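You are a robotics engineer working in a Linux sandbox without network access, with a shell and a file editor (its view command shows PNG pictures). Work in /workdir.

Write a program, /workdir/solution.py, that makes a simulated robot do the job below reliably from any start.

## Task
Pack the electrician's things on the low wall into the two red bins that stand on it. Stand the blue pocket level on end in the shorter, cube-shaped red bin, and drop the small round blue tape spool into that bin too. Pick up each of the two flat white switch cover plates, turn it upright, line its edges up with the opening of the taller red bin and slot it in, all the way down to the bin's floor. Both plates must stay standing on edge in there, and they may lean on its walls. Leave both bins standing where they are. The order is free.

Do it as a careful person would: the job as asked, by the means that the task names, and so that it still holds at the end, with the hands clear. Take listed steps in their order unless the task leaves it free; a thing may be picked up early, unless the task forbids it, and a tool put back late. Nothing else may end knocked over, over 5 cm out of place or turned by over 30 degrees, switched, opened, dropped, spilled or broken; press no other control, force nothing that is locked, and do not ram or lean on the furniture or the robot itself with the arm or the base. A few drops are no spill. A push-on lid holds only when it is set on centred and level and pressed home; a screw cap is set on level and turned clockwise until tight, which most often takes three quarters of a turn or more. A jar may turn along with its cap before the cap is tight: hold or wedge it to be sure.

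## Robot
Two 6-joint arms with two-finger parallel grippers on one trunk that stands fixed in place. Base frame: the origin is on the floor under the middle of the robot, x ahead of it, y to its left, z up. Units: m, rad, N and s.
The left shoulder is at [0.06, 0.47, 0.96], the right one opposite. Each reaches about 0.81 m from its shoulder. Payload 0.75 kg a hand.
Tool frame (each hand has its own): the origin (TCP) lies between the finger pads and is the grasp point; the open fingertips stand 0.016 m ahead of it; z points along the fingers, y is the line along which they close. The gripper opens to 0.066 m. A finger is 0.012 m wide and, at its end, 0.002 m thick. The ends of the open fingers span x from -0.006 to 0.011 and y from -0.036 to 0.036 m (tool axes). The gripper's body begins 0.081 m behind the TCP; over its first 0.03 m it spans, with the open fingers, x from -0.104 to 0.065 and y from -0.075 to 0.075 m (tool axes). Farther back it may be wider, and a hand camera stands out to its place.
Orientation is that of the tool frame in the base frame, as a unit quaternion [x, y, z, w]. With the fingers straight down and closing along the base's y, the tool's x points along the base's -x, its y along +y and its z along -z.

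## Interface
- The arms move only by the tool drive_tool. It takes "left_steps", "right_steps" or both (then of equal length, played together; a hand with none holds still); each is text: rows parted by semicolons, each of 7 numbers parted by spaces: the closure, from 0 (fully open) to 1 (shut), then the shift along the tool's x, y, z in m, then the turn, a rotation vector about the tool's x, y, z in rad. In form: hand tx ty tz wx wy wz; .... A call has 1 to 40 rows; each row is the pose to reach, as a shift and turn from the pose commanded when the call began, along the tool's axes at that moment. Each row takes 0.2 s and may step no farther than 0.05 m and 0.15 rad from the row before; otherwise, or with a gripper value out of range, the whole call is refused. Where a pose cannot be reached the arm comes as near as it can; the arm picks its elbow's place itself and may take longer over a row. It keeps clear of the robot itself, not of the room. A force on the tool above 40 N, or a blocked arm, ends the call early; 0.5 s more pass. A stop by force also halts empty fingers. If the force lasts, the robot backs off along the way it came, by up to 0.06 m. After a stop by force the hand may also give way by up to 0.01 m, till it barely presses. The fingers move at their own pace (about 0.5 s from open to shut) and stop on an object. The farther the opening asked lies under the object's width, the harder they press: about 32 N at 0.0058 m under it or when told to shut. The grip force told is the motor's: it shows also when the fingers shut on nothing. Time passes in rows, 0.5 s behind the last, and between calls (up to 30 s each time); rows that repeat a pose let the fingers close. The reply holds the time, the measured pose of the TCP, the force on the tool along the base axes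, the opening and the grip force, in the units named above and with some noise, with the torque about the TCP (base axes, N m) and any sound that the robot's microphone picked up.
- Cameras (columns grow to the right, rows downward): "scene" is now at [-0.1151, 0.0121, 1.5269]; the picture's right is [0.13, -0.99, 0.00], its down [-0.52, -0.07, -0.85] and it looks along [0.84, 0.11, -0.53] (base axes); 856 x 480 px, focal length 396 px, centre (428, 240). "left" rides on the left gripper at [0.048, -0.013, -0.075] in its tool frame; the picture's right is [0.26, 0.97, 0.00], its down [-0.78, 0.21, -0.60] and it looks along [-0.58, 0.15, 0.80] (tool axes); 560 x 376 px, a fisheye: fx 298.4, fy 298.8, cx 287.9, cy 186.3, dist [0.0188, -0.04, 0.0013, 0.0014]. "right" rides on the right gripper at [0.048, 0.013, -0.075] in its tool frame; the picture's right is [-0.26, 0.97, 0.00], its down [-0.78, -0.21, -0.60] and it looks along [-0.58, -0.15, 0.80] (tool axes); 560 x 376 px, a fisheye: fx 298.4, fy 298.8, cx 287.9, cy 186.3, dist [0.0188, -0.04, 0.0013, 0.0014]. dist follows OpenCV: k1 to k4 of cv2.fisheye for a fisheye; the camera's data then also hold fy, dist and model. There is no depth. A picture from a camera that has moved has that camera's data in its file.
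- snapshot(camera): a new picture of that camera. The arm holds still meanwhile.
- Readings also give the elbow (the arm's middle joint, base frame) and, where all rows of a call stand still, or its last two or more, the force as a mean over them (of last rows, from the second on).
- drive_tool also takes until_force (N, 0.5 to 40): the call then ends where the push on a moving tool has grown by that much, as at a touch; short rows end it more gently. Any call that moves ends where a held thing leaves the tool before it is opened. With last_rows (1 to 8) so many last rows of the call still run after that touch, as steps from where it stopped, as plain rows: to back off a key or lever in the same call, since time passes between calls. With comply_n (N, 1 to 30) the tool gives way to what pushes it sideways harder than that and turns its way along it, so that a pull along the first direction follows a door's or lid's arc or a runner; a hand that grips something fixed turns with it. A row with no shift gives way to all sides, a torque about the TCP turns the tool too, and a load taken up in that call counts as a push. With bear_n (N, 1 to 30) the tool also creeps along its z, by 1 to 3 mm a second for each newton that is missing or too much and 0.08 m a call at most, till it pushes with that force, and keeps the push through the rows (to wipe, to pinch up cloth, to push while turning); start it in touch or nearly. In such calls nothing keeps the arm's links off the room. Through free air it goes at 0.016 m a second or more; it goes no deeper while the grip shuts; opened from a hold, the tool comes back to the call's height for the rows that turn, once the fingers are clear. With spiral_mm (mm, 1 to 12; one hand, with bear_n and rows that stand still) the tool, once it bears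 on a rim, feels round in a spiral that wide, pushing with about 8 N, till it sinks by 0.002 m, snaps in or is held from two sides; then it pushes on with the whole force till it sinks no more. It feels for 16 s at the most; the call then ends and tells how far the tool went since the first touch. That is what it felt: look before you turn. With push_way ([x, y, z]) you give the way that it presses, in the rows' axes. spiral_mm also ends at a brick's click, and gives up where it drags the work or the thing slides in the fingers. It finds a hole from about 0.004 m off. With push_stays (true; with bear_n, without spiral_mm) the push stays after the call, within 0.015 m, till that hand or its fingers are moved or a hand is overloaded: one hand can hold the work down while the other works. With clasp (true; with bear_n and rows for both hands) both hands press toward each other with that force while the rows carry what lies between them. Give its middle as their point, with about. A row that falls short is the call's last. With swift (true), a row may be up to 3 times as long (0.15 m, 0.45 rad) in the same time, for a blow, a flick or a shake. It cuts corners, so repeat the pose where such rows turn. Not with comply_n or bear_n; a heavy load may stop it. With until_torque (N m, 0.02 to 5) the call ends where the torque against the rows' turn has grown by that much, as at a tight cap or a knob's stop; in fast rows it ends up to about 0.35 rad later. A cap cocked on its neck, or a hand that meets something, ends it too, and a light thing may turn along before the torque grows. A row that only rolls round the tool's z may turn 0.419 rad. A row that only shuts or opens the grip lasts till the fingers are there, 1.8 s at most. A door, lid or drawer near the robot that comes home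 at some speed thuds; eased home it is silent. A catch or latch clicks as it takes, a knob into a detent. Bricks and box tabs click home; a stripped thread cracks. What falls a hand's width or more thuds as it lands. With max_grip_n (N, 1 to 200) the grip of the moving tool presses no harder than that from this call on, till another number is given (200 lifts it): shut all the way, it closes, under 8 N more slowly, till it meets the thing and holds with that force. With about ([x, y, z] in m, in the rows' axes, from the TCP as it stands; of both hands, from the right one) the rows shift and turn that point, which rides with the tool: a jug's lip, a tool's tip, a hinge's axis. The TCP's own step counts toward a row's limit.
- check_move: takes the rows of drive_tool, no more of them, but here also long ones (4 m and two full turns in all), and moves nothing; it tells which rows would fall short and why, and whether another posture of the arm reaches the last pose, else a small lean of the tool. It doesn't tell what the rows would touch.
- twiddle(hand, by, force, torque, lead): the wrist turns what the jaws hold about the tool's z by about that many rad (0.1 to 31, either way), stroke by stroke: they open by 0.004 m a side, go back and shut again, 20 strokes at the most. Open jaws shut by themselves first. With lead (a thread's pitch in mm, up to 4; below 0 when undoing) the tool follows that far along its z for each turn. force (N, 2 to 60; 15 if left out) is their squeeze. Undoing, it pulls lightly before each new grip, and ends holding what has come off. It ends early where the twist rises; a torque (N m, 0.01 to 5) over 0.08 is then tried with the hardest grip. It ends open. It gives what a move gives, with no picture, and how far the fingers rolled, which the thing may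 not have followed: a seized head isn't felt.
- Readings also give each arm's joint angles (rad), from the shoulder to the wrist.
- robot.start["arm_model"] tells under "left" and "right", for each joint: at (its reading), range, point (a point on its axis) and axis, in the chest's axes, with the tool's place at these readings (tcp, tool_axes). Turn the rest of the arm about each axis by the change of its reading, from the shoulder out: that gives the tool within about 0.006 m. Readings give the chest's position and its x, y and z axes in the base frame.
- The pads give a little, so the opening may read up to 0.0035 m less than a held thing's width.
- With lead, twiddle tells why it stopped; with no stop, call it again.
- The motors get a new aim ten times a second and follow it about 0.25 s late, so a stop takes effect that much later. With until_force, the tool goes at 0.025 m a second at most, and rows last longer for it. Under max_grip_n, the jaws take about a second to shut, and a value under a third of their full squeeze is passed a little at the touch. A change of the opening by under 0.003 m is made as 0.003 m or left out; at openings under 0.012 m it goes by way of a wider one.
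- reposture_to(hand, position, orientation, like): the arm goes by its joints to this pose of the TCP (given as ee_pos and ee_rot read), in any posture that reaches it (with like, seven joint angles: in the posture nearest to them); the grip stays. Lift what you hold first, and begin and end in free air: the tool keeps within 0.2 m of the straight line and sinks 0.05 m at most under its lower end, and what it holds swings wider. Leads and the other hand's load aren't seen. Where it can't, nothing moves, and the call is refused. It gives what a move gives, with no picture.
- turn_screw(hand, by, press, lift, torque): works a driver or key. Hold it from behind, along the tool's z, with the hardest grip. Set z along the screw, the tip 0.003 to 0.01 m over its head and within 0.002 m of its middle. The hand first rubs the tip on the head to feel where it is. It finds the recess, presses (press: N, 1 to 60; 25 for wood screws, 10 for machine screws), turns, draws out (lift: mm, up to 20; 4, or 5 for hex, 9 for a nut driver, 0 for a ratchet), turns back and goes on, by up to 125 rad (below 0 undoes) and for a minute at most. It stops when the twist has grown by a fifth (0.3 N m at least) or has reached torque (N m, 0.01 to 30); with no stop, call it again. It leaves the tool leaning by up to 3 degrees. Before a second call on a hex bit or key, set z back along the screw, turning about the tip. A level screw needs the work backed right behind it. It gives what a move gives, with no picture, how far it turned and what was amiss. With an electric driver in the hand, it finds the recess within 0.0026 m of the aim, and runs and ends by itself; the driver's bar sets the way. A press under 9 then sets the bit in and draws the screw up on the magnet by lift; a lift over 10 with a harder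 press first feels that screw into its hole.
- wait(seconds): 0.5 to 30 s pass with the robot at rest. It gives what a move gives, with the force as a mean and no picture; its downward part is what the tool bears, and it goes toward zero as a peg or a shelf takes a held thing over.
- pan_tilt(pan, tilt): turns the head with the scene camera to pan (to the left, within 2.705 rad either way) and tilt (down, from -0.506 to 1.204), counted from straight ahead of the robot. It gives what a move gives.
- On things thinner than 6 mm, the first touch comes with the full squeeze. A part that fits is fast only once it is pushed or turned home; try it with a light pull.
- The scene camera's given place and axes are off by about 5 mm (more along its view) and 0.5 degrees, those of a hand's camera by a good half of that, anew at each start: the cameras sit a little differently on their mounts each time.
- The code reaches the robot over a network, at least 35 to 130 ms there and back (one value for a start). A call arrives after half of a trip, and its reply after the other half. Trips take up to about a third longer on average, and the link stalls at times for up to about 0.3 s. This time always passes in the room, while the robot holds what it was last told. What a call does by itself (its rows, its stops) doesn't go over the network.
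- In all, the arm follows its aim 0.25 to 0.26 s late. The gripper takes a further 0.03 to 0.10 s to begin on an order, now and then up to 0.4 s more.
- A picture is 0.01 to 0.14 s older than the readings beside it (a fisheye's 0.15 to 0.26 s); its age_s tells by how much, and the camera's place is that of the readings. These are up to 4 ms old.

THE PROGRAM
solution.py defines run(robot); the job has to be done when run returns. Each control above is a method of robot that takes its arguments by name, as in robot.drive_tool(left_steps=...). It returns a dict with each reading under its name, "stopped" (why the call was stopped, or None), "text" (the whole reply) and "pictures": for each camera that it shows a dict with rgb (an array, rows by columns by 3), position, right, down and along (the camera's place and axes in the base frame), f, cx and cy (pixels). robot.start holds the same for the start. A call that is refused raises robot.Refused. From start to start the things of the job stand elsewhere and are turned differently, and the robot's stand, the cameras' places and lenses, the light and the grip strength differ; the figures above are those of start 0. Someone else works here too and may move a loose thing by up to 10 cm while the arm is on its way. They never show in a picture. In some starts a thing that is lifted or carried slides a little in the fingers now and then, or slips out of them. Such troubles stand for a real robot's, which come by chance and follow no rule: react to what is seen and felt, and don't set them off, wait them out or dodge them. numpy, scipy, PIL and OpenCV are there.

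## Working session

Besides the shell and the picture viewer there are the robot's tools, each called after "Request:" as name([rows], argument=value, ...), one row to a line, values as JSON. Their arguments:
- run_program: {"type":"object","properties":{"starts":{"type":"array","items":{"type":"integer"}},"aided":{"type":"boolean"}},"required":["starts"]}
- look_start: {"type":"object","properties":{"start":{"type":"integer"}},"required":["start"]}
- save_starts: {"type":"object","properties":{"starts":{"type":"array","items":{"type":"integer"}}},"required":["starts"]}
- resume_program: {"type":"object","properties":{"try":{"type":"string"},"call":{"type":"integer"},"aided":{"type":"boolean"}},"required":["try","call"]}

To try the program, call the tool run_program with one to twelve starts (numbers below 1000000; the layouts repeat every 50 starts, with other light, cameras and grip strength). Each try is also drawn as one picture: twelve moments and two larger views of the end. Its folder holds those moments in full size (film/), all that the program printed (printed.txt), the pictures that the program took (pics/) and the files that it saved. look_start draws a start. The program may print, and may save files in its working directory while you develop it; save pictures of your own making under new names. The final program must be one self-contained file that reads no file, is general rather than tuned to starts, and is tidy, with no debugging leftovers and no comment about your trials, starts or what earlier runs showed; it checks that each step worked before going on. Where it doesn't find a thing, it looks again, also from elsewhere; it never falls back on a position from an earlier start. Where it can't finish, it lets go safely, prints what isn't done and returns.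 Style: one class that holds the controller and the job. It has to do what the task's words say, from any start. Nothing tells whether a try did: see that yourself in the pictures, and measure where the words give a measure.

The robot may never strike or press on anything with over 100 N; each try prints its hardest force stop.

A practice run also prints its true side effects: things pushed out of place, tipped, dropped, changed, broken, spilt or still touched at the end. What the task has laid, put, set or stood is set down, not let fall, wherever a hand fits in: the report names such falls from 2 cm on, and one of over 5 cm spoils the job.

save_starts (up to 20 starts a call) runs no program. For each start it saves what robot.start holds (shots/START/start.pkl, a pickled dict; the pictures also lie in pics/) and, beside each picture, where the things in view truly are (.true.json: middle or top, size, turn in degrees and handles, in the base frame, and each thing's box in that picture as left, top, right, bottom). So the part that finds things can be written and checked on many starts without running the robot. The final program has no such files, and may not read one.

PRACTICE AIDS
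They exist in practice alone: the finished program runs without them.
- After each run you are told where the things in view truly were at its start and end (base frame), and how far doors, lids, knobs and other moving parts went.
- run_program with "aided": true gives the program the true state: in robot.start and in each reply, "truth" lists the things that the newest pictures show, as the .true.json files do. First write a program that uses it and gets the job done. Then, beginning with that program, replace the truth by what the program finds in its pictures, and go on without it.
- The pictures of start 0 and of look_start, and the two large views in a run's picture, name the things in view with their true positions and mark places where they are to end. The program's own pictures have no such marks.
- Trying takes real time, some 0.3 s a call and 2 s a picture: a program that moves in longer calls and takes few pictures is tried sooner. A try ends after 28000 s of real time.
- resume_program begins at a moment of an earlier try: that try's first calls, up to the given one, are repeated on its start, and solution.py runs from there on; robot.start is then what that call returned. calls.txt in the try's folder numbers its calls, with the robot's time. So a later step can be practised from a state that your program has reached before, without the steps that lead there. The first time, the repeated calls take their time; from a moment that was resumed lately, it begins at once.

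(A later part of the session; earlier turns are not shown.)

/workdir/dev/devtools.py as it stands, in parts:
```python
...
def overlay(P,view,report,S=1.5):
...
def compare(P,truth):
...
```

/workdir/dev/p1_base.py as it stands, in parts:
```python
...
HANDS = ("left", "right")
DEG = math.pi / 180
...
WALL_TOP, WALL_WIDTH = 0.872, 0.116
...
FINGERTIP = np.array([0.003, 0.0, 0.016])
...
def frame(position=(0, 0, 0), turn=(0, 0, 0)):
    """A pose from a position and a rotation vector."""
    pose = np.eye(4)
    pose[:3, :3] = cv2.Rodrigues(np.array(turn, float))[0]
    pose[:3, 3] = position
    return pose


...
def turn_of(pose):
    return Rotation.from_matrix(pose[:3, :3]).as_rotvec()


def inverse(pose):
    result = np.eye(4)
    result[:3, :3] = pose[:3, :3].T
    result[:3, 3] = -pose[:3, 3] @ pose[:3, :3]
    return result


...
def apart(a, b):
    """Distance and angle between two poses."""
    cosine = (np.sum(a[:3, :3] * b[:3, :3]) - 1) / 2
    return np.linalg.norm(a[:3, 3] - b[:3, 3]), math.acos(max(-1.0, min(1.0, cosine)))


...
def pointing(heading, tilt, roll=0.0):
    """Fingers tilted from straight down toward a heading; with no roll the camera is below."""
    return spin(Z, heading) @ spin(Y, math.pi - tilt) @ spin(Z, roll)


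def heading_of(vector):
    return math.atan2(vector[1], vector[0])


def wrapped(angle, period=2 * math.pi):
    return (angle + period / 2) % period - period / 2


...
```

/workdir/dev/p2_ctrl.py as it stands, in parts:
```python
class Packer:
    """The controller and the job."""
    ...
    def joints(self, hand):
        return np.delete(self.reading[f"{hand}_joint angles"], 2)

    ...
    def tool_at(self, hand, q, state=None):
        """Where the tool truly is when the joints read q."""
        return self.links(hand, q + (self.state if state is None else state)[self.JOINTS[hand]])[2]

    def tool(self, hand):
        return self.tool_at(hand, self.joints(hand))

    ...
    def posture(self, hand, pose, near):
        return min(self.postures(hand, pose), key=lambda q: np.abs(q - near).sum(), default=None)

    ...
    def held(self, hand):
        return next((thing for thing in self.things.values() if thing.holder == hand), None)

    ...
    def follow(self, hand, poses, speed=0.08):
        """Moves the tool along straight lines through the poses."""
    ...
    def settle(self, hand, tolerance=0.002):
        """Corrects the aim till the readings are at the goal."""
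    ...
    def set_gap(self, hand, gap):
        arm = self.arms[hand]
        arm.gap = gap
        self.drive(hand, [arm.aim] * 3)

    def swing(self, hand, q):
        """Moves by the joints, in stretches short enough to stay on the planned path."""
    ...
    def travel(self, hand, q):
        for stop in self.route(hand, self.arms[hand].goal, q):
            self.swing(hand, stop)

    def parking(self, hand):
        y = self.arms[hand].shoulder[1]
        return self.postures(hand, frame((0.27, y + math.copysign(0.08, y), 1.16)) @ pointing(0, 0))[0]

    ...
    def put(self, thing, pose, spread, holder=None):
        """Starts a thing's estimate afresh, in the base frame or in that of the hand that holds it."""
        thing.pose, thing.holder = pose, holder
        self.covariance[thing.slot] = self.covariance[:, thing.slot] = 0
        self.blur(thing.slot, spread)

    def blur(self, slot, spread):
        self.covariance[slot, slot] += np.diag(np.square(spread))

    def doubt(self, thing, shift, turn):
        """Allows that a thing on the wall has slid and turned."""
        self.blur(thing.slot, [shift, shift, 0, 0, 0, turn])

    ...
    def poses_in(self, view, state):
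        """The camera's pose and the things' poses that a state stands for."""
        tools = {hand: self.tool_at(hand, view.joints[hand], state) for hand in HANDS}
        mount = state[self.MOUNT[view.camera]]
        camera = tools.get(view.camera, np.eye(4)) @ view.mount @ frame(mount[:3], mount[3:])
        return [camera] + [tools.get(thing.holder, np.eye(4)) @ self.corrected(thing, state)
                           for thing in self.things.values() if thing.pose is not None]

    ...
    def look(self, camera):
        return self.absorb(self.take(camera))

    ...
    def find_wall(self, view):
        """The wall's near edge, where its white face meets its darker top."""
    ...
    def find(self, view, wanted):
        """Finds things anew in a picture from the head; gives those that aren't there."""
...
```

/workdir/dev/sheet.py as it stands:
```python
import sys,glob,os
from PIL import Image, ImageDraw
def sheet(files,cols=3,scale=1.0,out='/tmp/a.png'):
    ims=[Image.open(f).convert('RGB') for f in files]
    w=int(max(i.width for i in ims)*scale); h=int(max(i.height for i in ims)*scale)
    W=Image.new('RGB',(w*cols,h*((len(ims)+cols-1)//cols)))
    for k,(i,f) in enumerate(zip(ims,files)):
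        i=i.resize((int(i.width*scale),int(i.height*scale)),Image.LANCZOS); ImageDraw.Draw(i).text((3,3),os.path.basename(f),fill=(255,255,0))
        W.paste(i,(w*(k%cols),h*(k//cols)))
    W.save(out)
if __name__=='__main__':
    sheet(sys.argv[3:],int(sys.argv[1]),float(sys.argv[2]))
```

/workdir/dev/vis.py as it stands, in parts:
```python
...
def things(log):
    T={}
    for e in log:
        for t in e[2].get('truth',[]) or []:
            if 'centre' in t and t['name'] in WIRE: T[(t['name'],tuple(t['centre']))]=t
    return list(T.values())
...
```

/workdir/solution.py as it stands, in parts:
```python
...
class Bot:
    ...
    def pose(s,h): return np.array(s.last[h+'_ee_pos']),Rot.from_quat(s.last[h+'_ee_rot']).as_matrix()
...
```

```bash
cd /workdir/dev; cat > harness.py <<'E'

class Dev(Packer):
    def __init__(s,robot):
        super().__init__(robot); s.log=[]; s.n=0; s.calls=0; s.truth=None; s.t0=time.time(); s.views=[]
    def order(s,control,**a):
        r=super().order(control,**a); s.calls+=1
        if 'truth' in r and control=='snapshot': s.truth=r['truth']
        if control!='snapshot':
            s.log.append(dict(n=s.calls,control=control,args=a,reply={k:v for k,v in r.items() if k not in('pictures','truth')},
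              goal={h:s.arms[h].goal.copy() for h in HANDS},ways={h:s.arms[h].ways.copy() for h in HANDS},trim={h:s.arms[h].trim.copy() for h in HANDS},held={h:bool(s.held(h)) for h in HANDS}))
            if r.get('stopped'): print('   STOP',s.calls,r['stopped'])
            if 'sound' in r.get('text','').lower() or 'thud' in r.get('text',''): print('   SOUND',s.calls,[l for l in r['text'].split('\n') if 'sound' in l.lower() or 'thud' in l])
        return r
    def take(s,camera):
        import copy
        v=super().take(camera); s.n+=1; v.n=s.n; v.truth=s.truth
        s.views.append(dict(n=s.n,view=Record(**{**v.__dict__,'image':v.image.astype(np.float16),'free':v.free.astype(np.float16)}),state=s.state.copy(),cov=s.covariance.copy(),things={k:(None if t.pose is None else t.pose.copy(),t.holder) for k,t in s.things.items()},reading={k:v for k,v in s.reading.items() if k not in('pictures','truth')}))
        return v
    def fit(s,view,only=None):
        r=super().fit(view,only); s.last=r; return r
    def absorb(s,view):
        super().absorb(view); r=s.last
        cv2.imwrite('v%02d_%s.jpg'%(view.n,view.camera),overlay(s,view,r.report,1.3),[1,88])
        tr=view.truth if isinstance(view.truth,list) else (view.truth or {}).get('things',[]) if view.truth else []
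        cmp={n:(d,y) for n,d,y,k,t in compare(s,tr)}
        print(' v%02d c%d %s sur %.0f'%(view.n,s.calls,view.camera,r.surprise),' '.join('%s %.2f/%d%s;'%(n[:4],q.match,q.shown,' (%.0f,%.0f,%.0f,%.0f°)'%(*cmp[n][0],cmp[n][1]) if n in cmp else '') for n,q in r.report.items() if q.shown>3))
        return view
    def err(s,h,tag=''):
        a=s.tool(h); b=s.tool_at(h,s.arms[h].goal)
        print('   %s %s at %s err %s %.1f° F %s gap %.4f'%(tag,h,np.round(a[:3,3],4),np.round((a-b)[:3,3]*1e3,1),apart(a,b)[1]/DEG,s.reading[h+'_contact_force'],s.reading[h+'_finger_gap']))
    def dump(s):
        pickle.dump(dict(log=s.log,views=s.views,start={k:v for k,v in s.robot.start.items() if k not in('pictures','truth')}),open('log.pkl','wb'))
        print('calls',s.calls,'pictures',s.n,'real %.0f s'%(time.time()-s.t0),'sim',s.reading['time_s'],'offsets',np.round(s.state[18:30]/DEG,1))

def run(robot):
    P=Dev(robot)
    try: experiment(P)
    except Exception: print(traceback.format_exc())
    P.dump()
E
cat > build.sh <<'E'
#!/bin/bash
cd /workdir/dev
if [ "$1" = final ]; then cat p1_base.py p2_ctrl.py p3_job.py p4_run.py > ../solution.py
else cat p1_base.py p2_ctrl.py p3_job.py devtools.py harness.py $1 > ../solution.py; fi
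python3 -m py_compile ../solution.py && wc -l ../solution.py
E
chmod +x build.sh
cat > p3_job.py <<'E'

    def park(self, hand):
        self.travel(hand, self.parking(hand))
E
cat > x1.py <<'E'
def experiment(P):
    for h in HANDS: P.swing(h,P.parking(h)); P.err(h,'park')
    P.order('pan_tilt',pan=0,tilt=.75)
    v=P.take('scene'); P.find_wall(v); print([t.name for t in P.find(v,list(P.things.values())[1:])])
    h='right'
    def go(T):
        q=P.posture(h,T,P.arms[h].goal); P.travel(h,q); P.err(h,'go')
    go(frame((.48,-.2,1.11))@pointing(30*DEG,20*DEG)); P.look(h)
    go(frame((.5,-.33,1.06))@pointing(0,0)); P.look(h)
    pl=min(P.plates,key=lambda t:t.pose[1,3])
    yaw=wrapped(heading_of(pl.pose[:3,0]),math.pi)
    def at(x,y,z): return pl.pose@frame((x,y,z))@frame(turn=turn_of(inverse(pl.pose)))@pointing(yaw,0)@frame(-FINGERTIP)
    go(at(0,0,.07)); P.look(h)
    P.set_gap(h,0.0)
    for x,name in ((0,'slot'),(.03,'solid')):
        P.follow(h,[at(x,0,.02)]); P.err(h,'above'); P.settle(h,.001); P.err(h,'settled'); P.look(h)
        P.follow(h,[at(x,0,.008)]); P.settle(h,.001); P.err(h,'low')
        for z in (.004,0,-.004,-.008,-.012):
            P.follow(h,[at(x,0,z)],.02); P.err(h,'%s %.3f'%(name,z))
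        P.take(h)
        P.follow(h,[frame((-.015,0,0))@at(x,0,-.012)],.02); P.err(h,'drag')
        P.take(h)
        P.follow(h,[frame((-.015,0,0))@at(x,0,.05)]); P.err(h,'up')
        P.doubt(pl,.01,5*DEG); old=pl.pose.copy(); P.look(h); print('moved',(pl.pose-old)[:3,3],heading_of(pl.pose[:3,0])-heading_of(old[:3,0]))
    P.park(h)
E
./build.sh x1.py
```

```text
960 ../solution.py
```

Request:
run_program(starts=[0], aided=true)

```text
start 0: the program ran to its end; ended at 49 s after 48 calls; force stops 0; side effects: none; picture: runs/007_start0/film.png
truly, at the start (base frame, m): pocket level middle [0.59, 0.247, 0.883], turned 66.0 degrees; thread tape spool middle [0.554, -0.022, 0.878], turned -22.0 degrees; switch cover plate middle [0.565, -0.328, 0.875], turned 14.0 degrees; switch cover plate middle [0.56, -0.447, 0.875], turned -90.0 degrees; tall parts bin middle [0.572, -0.14, 0.939], turned 105.0 degrees; shed door key middle [0.531, 0.619, 0.873], turned to -0.0 degrees (shut -22.0, open 22.0); side door key middle [0.57, 0.639, 0.873], turned to 0.0 degrees (shut -22.0, open 22.0); key bunch middle [0.57, 0.557, 0.879], turned -90.0 degrees
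truly, at the end (base frame, m): pocket level middle [0.59, 0.247, 0.883], turned 66.0 degrees; thread tape spool middle [0.554, -0.022, 0.878], turned -22.0 degrees; switch cover plate middle [0.565, -0.328, 0.875], turned 14.0 degrees; tall parts bin top [0.572, -0.14, 0.876], turned 105.0 degrees; switch cover plate middle [0.532, -0.449, 0.875], turned -90.0 degrees; bottle cap middle [0.575, -0.69, 1.162], turned -90.0 degrees; steel water bottle middle [0.575, -0.69, 0.997], turned -90.0 degrees; sealed wire nut pack middle [0.564, -0.576, 0.906], turned -100.0 degrees; shed door key middle [0.531, 0.619, 0.873], turned to -0.0 degrees (shut -22.0, open 22.0); parts bin middle [0.57, 0.42, 0.919], turned -90.0 degrees; key bunch middle [0.57, 0.557, 0.879], turned -90.0 degrees; side door key middle [0.57, 0.639, 0.873], turned to 0.0 degrees (shut -22.0, open 22.0)
truly, parts that move: shed door key turns from -22 (shut) to 22 (open) degrees: -0 at the start, -0 to -0 on the way, -0 at the end; side door key turns from -22 (shut) to 22 (open) degrees: 0 at the start, 0 to 0 on the way, 0 at the end; front door key turns from -22 (shut) to 22 (open) degrees: 0 at the start, 0 to 0 on the way, 0 at the end
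right at [ 0.5537 -0.461   0.9074] err [-0.2  1.9 -3.4] 0.4° F [-8.3, -2.2, -0.2] gap 0.0000
 v05 c18 right sur 1 firs 0.45/75 (-5,-12,-0,-0°); seco 0.00/5 (-6,-11,-0,-1°);
   low right at [ 0.555  -0.4619  0.8995] err [0.4 0.5 0.7] 0.4° F [4.4, 0.2, 6.3] gap 0.0000
   slot 0.004 right at [ 0.5552 -0.4619  0.8966] err [0.6 0.5 1.8] 0.5° F [5.2, 0.5, 9.2] gap 0.0000
   slot 0.000 right at [ 0.5564 -0.4619  0.896 ] err [1.8 0.5 5.3] 0.9° F [14.6, 1.5, 15.2] gap 0.0000
   slot -0.004 right at [ 0.5575 -0.4619  0.8961] err [2.9 0.6 9.4] 1.4° F [13.2, -0.1, 18.1] gap 0.0000
   slot -0.008 right at [ 0.5574 -0.4619  0.8955] err [ 2.8  0.6 12.8] 1.8° F [11.0, 0.5, 20.3] gap 0.0000
   slot -0.012 right at [ 0.5588 -0.4619  0.8963] err [ 4.2  0.6 17.6] 2.3° F [10.2, 0.6, 23.0] gap 0.0000
   drag right at [ 0.5447 -0.4621  0.8955] err [ 5.2  0.3 16.8] 2.6° F [18.6, 0.1, 9.6] gap 0.0000
   up right at [ 0.5375 -0.4622  0.9397] err [-2.1  0.3 -1. ] 0.1° F [-2.3, -0.8, -9.1] gap 0.0000
 v08 c29 right sur 2 firs 0.52/81 (6,-9,-0,2°);
moved [-0.00221566  0.00201146  0.        ] 0.03251284165804602
   above right at [ 0.55   -0.4304  0.9103] err [-1.5  0.1 -0.4] 0.2° F [-18.8, -4.1, -0.2] gap 0.0000
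   settled right at [ 0.5516 -0.4297  0.9108] err [0.1 0.7 0. ] 0.3° F [-19.3, -3.4, -1.8] gap 0.0000
 v09 c33 right sur 25 firs 0.69/74 (8,-12,-0,-0°); seco 0.00/42 (-3,-10,-0,-1°);
   low right at [ 0.5523 -0.4349  0.897 ] err [-1.5 -1.6 -1.8] 0.6° F [-3.4, -0.3, 0.8] gap 0.0000
   solid 0.004 right at [ 0.5531 -0.4349  0.8952] err [-0.7 -1.6  0.5] 0.4° F [5.5, -0.3, 5.4] gap 0.0000
   solid 0.000 right at [ 0.5535 -0.4348  0.8923] err [-0.3 -1.5  1.6] 0.3° F [4.8, 0.0, 8.3] gap 0.0000
   solid -0.004 right at [ 0.5553 -0.4351  0.8923] err [ 1.5 -1.8  5.6] 0.6° F [4.6, -0.5, 11.3] gap 0.0000
   solid -0.008 right at [ 0.5559 -0.435   0.8914] err [ 2.1 -1.7  8.7] 0.9° F [12.7, 0.6, 17.5] gap 0.0000
   solid -0.012 right at [ 0.5574 -0.4349  0.8916] err [ 3.6 -1.6 12.8] 1.5° F [11.3, 1.8, 20.5] gap 0.0000
   drag right at [ 0.5428 -0.435   0.892 ] err [ 4.  -1.7 13.3] 1.7° F [18.5, 1.1, 6.7] gap 0.0000
   up right at [ 0.538  -0.4354  0.9404] err [-0.8 -2.1 -0.3] 0.7° F [-1.1, -0.1, -9.1] gap 0.0000
 v12 c47 right sur 10 firs 0.79/88 (8,-10,-0,-1°); seco 0.43/29 (-3,-12,-0,-1°);
moved [-0.01371115  0.00145373  0.        ] -0.00840912963123941
calls 48 pictures 12 real 51 s sim 48.8 offsets [ 0.   0.  -0.   0.   0.   0.  -2.7 -0.5  1.3  0.7 -0.3 -2.8]
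```

```bash
cd /workdir; cat runs/007_start0/printed.txt | head -30; ls runs/007_start0 runs/007_start0/pics; python3 dev/sheet.py 3 0.75 runs/007_start0/v0[2-5]*.jpg runs/007_start0/v0[89]*.jpg
```

```text
   park left at [0.2696 0.551  1.161 ] err [-0.4  1.   1. ] 0.2° F [9.7, 4.7, 8.0] gap 0.0660
   park right at [ 0.2702 -0.5494  1.1609] err [0.2 0.6 0.9] 0.3° F [9.3, -2.7, 11.2] gap 0.0660
 v01 c5 scene sur 1 wall 0.96/43; tall 0.85/71; cube 0.91/59 (-3,-5,0,-0°); leve 0.73/50 (-2,-6,-0,-0°); spoo 0.60/24 (-1,-7,0,0°); firs 0.96/40 (-4,-10,-0,0°); seco 0.80/41 (-3,-9,-0,-1°);
[]
   go right at [ 0.479  -0.2016  1.1105] err [-1.  -1.6  0.5] 0.3° F [-13.1, -9.5, -8.2] gap 0.0660
 v02 c8 right sur 6 wall 0.99/25; tall 0.94/133 (-3,-6,1,0°); spoo 0.95/24 (-2,-6,0,0°); firs 0.99/38 (-3,-8,-0,-0°); seco 0.97/69 (-3,-7,-0,-0°);
   go right at [ 0.4992 -0.3291  1.0603] err [-0.8  0.9  0.3] 0.4° F [-19.4, -7.1, -9.9] gap 0.0660
 v03 c10 right sur 52 wall 0.16/51; tall 0.80/50 (-7,-9,0,-0°); spoo 0.00/5 (-6,-9,0,0°); firs 0.38/72 (-7,-12,-0,0°); seco 0.48/122 (-7,-10,-0,-1°);
   go right at [ 0.5535 -0.4609  0.9629] err [0.5 1.2 2.2] 0.6° F [3.7, 1.0, 6.7] gap 0.0660
 v04 c12 right sur 3 firs 0.52/118 (-6,-13,-0,-0°);
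   above right at [ 0.555  -0.463   0.9136] err [ 1.1 -0.1  2.8] 0.3° F [4.3, -0.8, 5.6] gap 0.0000
   settled right at [ 0.5537 -0.461   0.9074] err [-0.2  1.9 -3.4] 0.4° F [-8.3, -2.2, -0.2] gap 0.0000
 v05 c18 right sur 1 firs 0.45/75 (-5,-12,-0,-0°); seco 0.00/5 (-6,-11,-0,-1°);
   low right at [ 0.555  -0.4619  0.8995] err [0.4 0.5 0.7] 0.4° F [4.4, 0.2, 6.3] gap 0.0000
   slot 0.004 right at [ 0.5552 -0.4619  0.8966] err [0.6 0.5 1.8] 0.5° F [5.2, 0.5, 9.2] gap 0.0000
   slot 0.000 right at [ 0.5564 -0.4619  0.896 ] err [1.8 0.5 5.3] 0.9° F [14.6, 1.5, 15.2] gap 0.0000
   slot -0.004 right at [ 0.5575 -0.4619  0.8961] err [2.9 0.6 9.4] 1.4° F [13.2, -0.1, 18.1] gap 0.0000
   slot -0.008 right at [ 0.5574 -0.4619  0.8955] err [ 2.8  0.6 12.8] 1.8° F [11.0, 0.5, 20.3] gap 0.0000
   slot -0.012 right at [ 0.5588 -0.4619  0.8963] err [ 4.2  0.6 17.6] 2.3° F [10.2, 0.6, 23.0] gap 0.0000
   drag right at [ 0.5447 -0.4621  0.8955] err [ 5.2  0.3 16.8] 2.6° F [18.6, 0.1, 9.6] gap 0.0000
   up right at [ 0.5375 -0.4622  0.9397] err [-2.1  0.3 -1. ] 0.1° F [-2.3, -0.8, -9.1] gap 0.0000
 v08 c29 right sur 2 firs 0.52/81 (6,-9,-0,2°);
moved [-0.00221566  0.00201146  0.        ] 0.03251284165804602
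   above right at [ 0.55   -0.4304  0.9103] err [-1.5  0.1 -0.4] 0.2° F [-18.8, -4.1, -0.2] gap 0.0000
   settled right at [ 0.5516 -0.4297  0.9108] err [0.1 0.7 0. ] 0.3° F [-19.3, -3.4, -1.8] gap 0.0000
 v09 c33 right sur 25 firs 0.69/74 (8,-12,-0,-0°); seco 0.00/42 (-3,-10,-0,-1°);
   low right at [ 0.5523 -0.4349  0.897 ] err [-1.5 -1.6 -1.8] 0.6° F [-3.4, -0.3, 0.8] gap 0.0000
   solid 0.004 right at [ 0.5531 -0.4349  0.8952] err [-0.7 -1.6  0.5] 0.4° F [5.5, -0.3, 5.4] gap 0.0000
   solid 0.000 right at [ 0.5535 -0.4348  0.8923] err [-0.3 -1.5  1.6] 0.3° F [4.8, 0.0, 8.3] gap 0.0000
   solid -0.004 right at [ 0.5553 -0.4351  0.8923] err [ 1.5 -1.8  5.6] 0.6° F [4.6, -0.5, 11.3] gap 0.0000
runs/007_start0:
calls.txt
film
film.png
log.pkl
pics
printed.txt
solution.py
v01_scene.jpg
v02_right.jpg
v03_right.jpg
v04_right.jpg
v05_right.jpg
v08_right.jpg
v09_right.jpg
v12_right.jpg

runs/007_start0/pics:
000_left.json
000_left.png
000_right.json
000_right.png
000_scene.json
000_scene.png
006_scene.json
006_scene.png
010_right.json
010_right.png
012_right.json
012_right.png
014_right.json
014_right.png
021_right.json
021_right.png
030_right.json
030_right.png
032_right.json
032_right.png
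034_right.json
034_right.png
039_right.json
039_right.png
050_right.json
050_right.png
053_right.json
053_right.png
055_right.json
055_right.png
```

View /tmp/a.png

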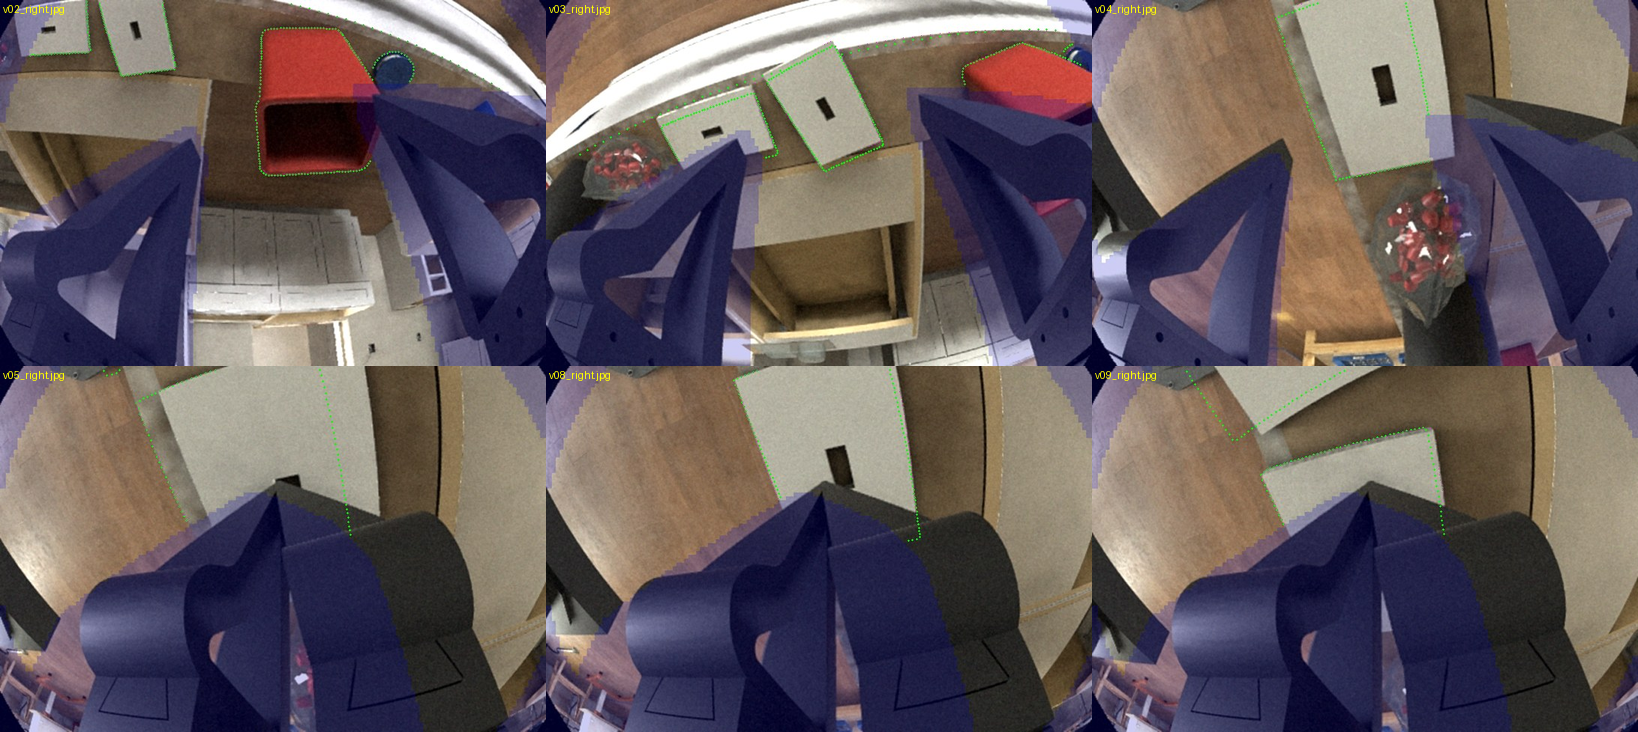

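```bash
cd /workdir/dev; cat > off.py <<'E'
import pickle,sys,json,copy
exec(open('/workdir/dev/p1_base.py').read()+open('/workdir/dev/p2_ctrl.py').read()+open('/workdir/dev/p3_job.py').read()+open('/workdir/dev/devtools.py').read())
np.set_printoptions(precision=2,suppress=True,linewidth=200)
class Fake:
    Refused=Exception
    def __init__(s,st): s.start=st
def load(run):
    import glob
    L=pickle.load(open(glob.glob(f'/workdir/runs/{run}*/log.pkl')[0],'rb'))
    for r in L['views']:
        r['view'].image=r['view'].image.astype(np.float32); r['view'].free=r['view'].free.astype(np.float32)
    return L
def restore(L,r):
    P=Packer(Fake(L['start'])); P.reading=r['reading']; P.state=r['state'].copy(); P.covariance=r['cov'].copy()
    for k,(p,h) in r['things'].items(): P.things[k].pose=p; P.things[k].holder=h
    return P
def truthlist(v): return v.truth if isinstance(v.truth,list) else (v.truth or {}).get('things',[])
E
cat > t8.py <<'E'
exec(open('off.py').read())
L=load(sys.argv[1]); known={}
for r in L['views']:
    v=r['view']
    if r['things']['wall'][0] is None: continue
    P=restore(L,r)
    for n,d,y,k,t in compare(P,truthlist(v)): known[n]=k
    for n,t in P.things.items():
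        if n in known and not t.holder: P.put(t,frame((*known[n]['centre'][:2],WALL_TOP+t.model.size[2]/2),Z*known[n]['yaw']*DEG),[.0003,.0003,0,0,0,.3*DEG])
        elif n!='wall': t.pose=None
    P.put(P.wall,frame((.512,0,WALL_TOP)),[.0005,0,0,0,0,0])
    P.covariance[:30]=0;P.covariance[:,:30]=0
    for it in range(3):
        P.covariance[:30]=0;P.covariance[:,:30]=0
        P.blur(P.MOUNT[v.camera],[.008]*3+[2*DEG]*3); res=P.fit(v); P.state[:30]=res.state[:30]
    cam=P.poses_in(v,P.state)[0]; nom=P.poses_in(v,0*P.state)[0]
    D=inverse(nom)@cam; sd=np.sqrt(np.diag(res.covariance)[P.MOUNT[v.camera]])
    print(r['n'],v.camera,'base d',(cam-nom)[:3,3]*1e3,'rot',turn_of(cam@inverse(nom))/DEG,'sd',sd*[1e3,1e3,1e3,57,57,57],'q',v.joints.get(v.camera),{n[:4]:round(q.match,2) for n,q in res.report.items() if q.shown>3})
E
python3 t8.py 007; cat ../runs/007_start0/calls.txt | cut -c1-150 | head -20; cd ..; python3 dev/sheet.py 3 0.8 shots/{0,5,9}/pics/000_right.png shots/{0,5,9}/pics/000_left.png
```

```text
2 right base d [ 1.78 -8.38  1.41] rot [-0.51  0.5   0.15] sd [0.95 2.08 1.22 0.41 0.14 0.1 ] q [ 0.58  0.27  1.09 -0.02  1.44  0.06] {'wall': np.float64(0.99), 'tall': np.float64(0.92), 'spoo': np.float64(0.95), 'firs': np.float64(0.98), 'seco': np.float64(0.98)}
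3 right base d [-1.67  3.37 -0.65] rot [-0.28 -1.13  1.78] sd [1.2  1.72 0.53 0.36 0.19 0.1 ] q [0.33 0.38 1.06 0.   1.68 0.33] {'wall': np.float64(0.99), 'tall': np.float64(0.98), 'spoo': np.float64(0.94), 'firs': np.float64(0.97), 'seco': np.float64(0.84)}
4 right base d [-1.25 -3.84  0.66] rot [0.53 0.84 0.86] sd [3.86 3.76 1.88 1.15 1.12 0.78] q [ 0.07  0.5   1.19 -0.02  1.44  1.63] {'firs': np.float64(0.98)}
5 right base d [ -0.21 -17.1   -0.38] rot [-0.03  1.58  0.98] sd [3.96 6.32 4.67 1.3  1.44 1.17] q [ 0.07  0.55  1.29 -0.02  1.29  1.63] {'firs': np.float64(0.75)}
6 right base d [ -0.54 -18.35  -0.03] rot [-0.17  1.59  0.75] sd [3.79 6.31 4.65 1.33 1.47 1.21] q [ 0.07  0.55  1.33 -0.02  1.22  1.64] {'firs': np.float64(0.7)}
7 right base d [  0.11 -17.68  -0.58] rot [-0.86  1.5   0.48] sd [3.79 6.31 4.64 1.26 1.46 1.19] q [ 0.07  0.5   1.41 -0.02  1.17  1.64] {'firs': np.float64(0.73)}
8 right base d [  0.87 -27.19  -0.8 ] rot [-0.5   1.43  0.55] sd [4.3  3.21 1.58 1.2  1.33 1.09] q [ 0.07  0.47  1.32 -0.02  1.35  1.64] {'firs': np.float64(0.87)}
9 right base d [-1.84 -2.51 -0.32] rot [0.28 0.68 0.62] sd [3.09 2.48 0.98 1.23 1.32 0.76] q [ 0.13  0.54  1.29 -0.02  1.3   1.71] {'firs': np.float64(0.89), 'seco': np.float64(0.99)}
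10 right base d [-0.84 -0.86 -1.18] rot [-0.51  1.54  0.41] sd [2.85 2.06 1.06 1.15 1.41 0.76] q [ 0.12  0.56  1.31 -0.01  1.23  1.7 ] {'firs': np.float64(0.89), 'seco': np.float64(0.99)}
11 right base d [-0.8  -2.53 -0.22] rot [0.47 1.08 0.55] sd [2.87 2.35 1.14 1.37 1.42 0.81] q [ 0.12  0.51  1.4  -0.01  1.19  1.7 ] {'firs': np.float64(0.9), 'seco': np.float64(0.99)}
12 right base d [ 2.83 -4.72 -1.35] rot [1.12 2.21 0.79] sd [3.99 3.46 1.49 1.36 1.32 0.94] q [ 0.12  0.47  1.29 -0.01  1.38  1.7 ] {'firs': np.float64(0.86), 'seco': np.float64(0.99)}
1 1.3 s reposture_to
2 2.8 s reposture_to
3 4.4 s reposture_to
4 5.6 s pan_tilt
5 5.7 s snapshot
6 9.4 s reposture_to
7 10.7 s reposture_to
8 10.8 s snapshot
9 12.1 s reposture_to
10 12.1 s snapshot
11 14.0 s reposture_to
12 14.1 s snapshot
13 15.8 s drive_tool
14 17.4 s drive_tool
15 18.4 s drive_tool
16 19.3 s drive_tool
17 20.3 s drive_tool
18 20.4 s snapshot
19 21.5 s drive_tool
20 22.5 s drive_tool
```

View /tmp/a.png

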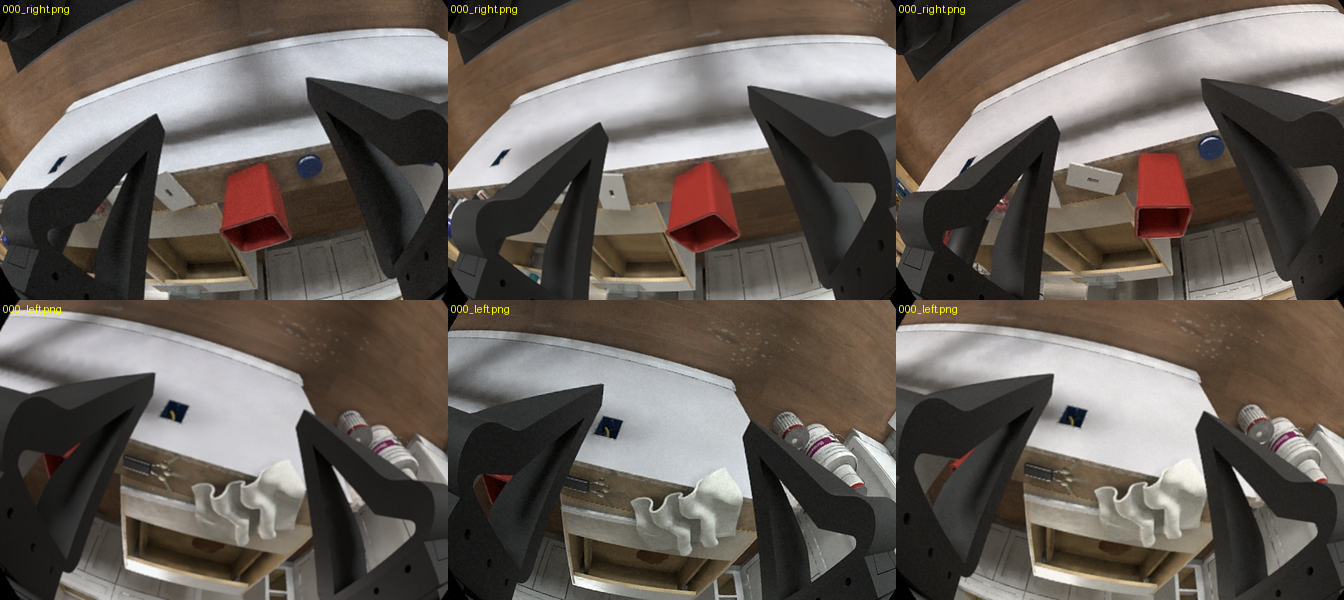

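```bash
cd /workdir/dev; cat > x2.py <<'E'
def experiment(P):
    for h in HANDS: P.swing(h,P.parking(h))
    P.order('pan_tilt',pan=0,tilt=.75)
    v=P.take('scene'); P.find_wall(v); print([t.name for t in P.find(v,list(P.things.values())[1:])])
    h='right'
    for T in (frame((.48,-.25,1.11))@pointing(20*DEG,20*DEG),frame((.5,-.33,1.06))@pointing(0,0)):
        q=P.posture(h,T,P.arms[h].goal); P.travel(h,q); P.take(h); P.order('wait',seconds=1); P.take(h)
        for j in range(6):
            for s in (1,-1):
                P.swing(h,q+s*.08*np.eye(6)[j]); P.swing(h,q); P.take(h)
    P.park(h)
E
./build.sh x2.py
```

```text
946 ../solution.py
```

Request:
run_program(starts=[0,3], aided=true)

```text
start 0: the program ran to its end; ended at 62 s after 86 calls; force stops 0; side effects: none; picture: runs/008_start0/film.png
truly, at the start (base frame, m): pocket level middle [0.59, 0.247, 0.883], turned 66.0 degrees; thread tape spool middle [0.554, -0.022, 0.878], turned -22.0 degrees; switch cover plate middle [0.565, -0.328, 0.875], turned 14.0 degrees; switch cover plate middle [0.56, -0.447, 0.875], turned -90.0 degrees; tall parts bin middle [0.572, -0.14, 0.939], turned 105.0 degrees; shed door key middle [0.531, 0.619, 0.873], turned to -0.0 degrees (shut -22.0, open 22.0); side door key middle [0.57, 0.639, 0.873], turned to 0.0 degrees (shut -22.0, open 22.0); key bunch middle [0.57, 0.557, 0.879], turned -90.0 degrees
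truly, at the end (base frame, m): pocket level middle [0.59, 0.247, 0.883], turned 66.0 degrees; thread tape spool middle [0.554, -0.022, 0.878], turned -22.0 degrees; switch cover plate middle [0.565, -0.328, 0.875], turned 14.0 degrees; switch cover plate middle [0.56, -0.447, 0.875], turned -90.0 degrees; bottle cap middle [0.575, -0.69, 1.162], turned -90.0 degrees; steel water bottle middle [0.575, -0.69, 0.997], turned -90.0 degrees; sealed wire nut pack middle [0.564, -0.576, 0.906], turned -100.0 degrees; shed door key middle [0.531, 0.619, 0.873], turned to -0.0 degrees (shut -22.0, open 22.0); parts bin middle [0.57, 0.42, 0.919], turned -90.0 degrees; key bunch middle [0.57, 0.557, 0.879], turned -90.0 degrees; side door key middle [0.57, 0.639, 0.873], turned to 0.0 degrees (shut -22.0, open 22.0)
truly, parts that move: shed door key turns from -22 (shut) to 22 (open) degrees: -0 at the start, -0 to -0 on the way, -0 at the end; side door key turns from -22 (shut) to 22 (open) degrees: 0 at the start, 0 to 0 on the way, 0 at the end; front door key turns from -22 (shut) to 22 (open) degrees: 0 at the start, 0 to 0 on the way, 0 at the end
 v01 c5 scene sur 1 wall 0.96/43; tall 0.85/71; cube 0.91/59 (-3,-5,0,-0°); leve 0.73/50 (-2,-6,-0,-0°); spoo 0.60/24 (-1,-7,0,0°); firs 0.96/40 (-4,-10,-0,0°); seco 0.80/41 (-3,-9,-0,-1°);
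[]
calls 86 pictures 29 real 67 s sim 62.3 offsets [0. 0. 0. 0. 0. 0. 0. 0. 0. 0. 0. 0.]

start 3: the program ran to its end; ended at 62 s after 87 calls; force stops 0; side effects: none; picture: runs/008_start3/film.png
truly, at the start (base frame, m): pocket level middle [0.576, 0.231, 0.883], turned 65.0 degrees; thread tape spool middle [0.541, 0.019, 0.878], turned 45.0 degrees; switch cover plate middle [0.591, -0.273, 0.875], turned -80.0 degrees; switch cover plate middle [0.56, -0.416, 0.875], turned -144.0 degrees; tall parts bin middle [0.556, -0.091, 0.939], turned 22.0 degrees; parts bin middle [0.568, 0.413, 0.919], turned 9.0 degrees
truly, at the end (base frame, m): pocket level middle [0.576, 0.231, 0.883], turned 65.0 degrees; thread tape spool middle [0.541, 0.019, 0.878], turned 45.0 degrees; switch cover plate middle [0.591, -0.273, 0.875], turned -80.0 degrees; switch cover plate middle [0.56, -0.416, 0.875], turned -144.0 degrees; bottle cap middle [0.575, -0.691, 1.162], turned -90.0 degrees; steel water bottle middle [0.575, -0.691, 0.997], turned -90.0 degrees; sealed wire nut pack middle [0.564, -0.576, 0.906], turned -100.0 degrees; shed door key middle [0.531, 0.619, 0.873], turned to -0.0 degrees (shut -22.0, open 22.0); key bunch middle [0.57, 0.557, 0.879], turned -90.0 degrees; parts bin middle [0.568, 0.413, 0.919], turned 9.0 degrees; side door key middle [0.57, 0.639, 0.873], turned to 0.0 degrees (shut -22.0, open 22.0)
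truly, parts that move: shed door key turns from -22 (shut) to 22 (open) degrees: -0 at the start, -0 to -0 on the way, -0 at the end; side door key turns from -22 (shut) to 22 (open) degrees: 0 at the start, 0 to 0 on the way, 0 at the end; front door key turns from -22 (shut) to 22 (open) degrees: 0 at the start, 0 to 0 on the way, 0 at the end
 v01 c6 scene sur 2 wall 0.98/42; tall 0.86/71; cube 0.83/59 (3,5,0,1°); leve 0.72/50 (4,5,-0,-0°); spoo 0.67/24 (4,5,0,0°); firs 0.97/42 (3,5,-0,0°); seco 0.86/41 (3,6,-0,-0°);
[]
calls 87 pictures 29 real 67 s sim 62.5 offsets [-0. -0. -0. -0. -0. -0. -0. -0. -0. -0. -0. -0.]
```

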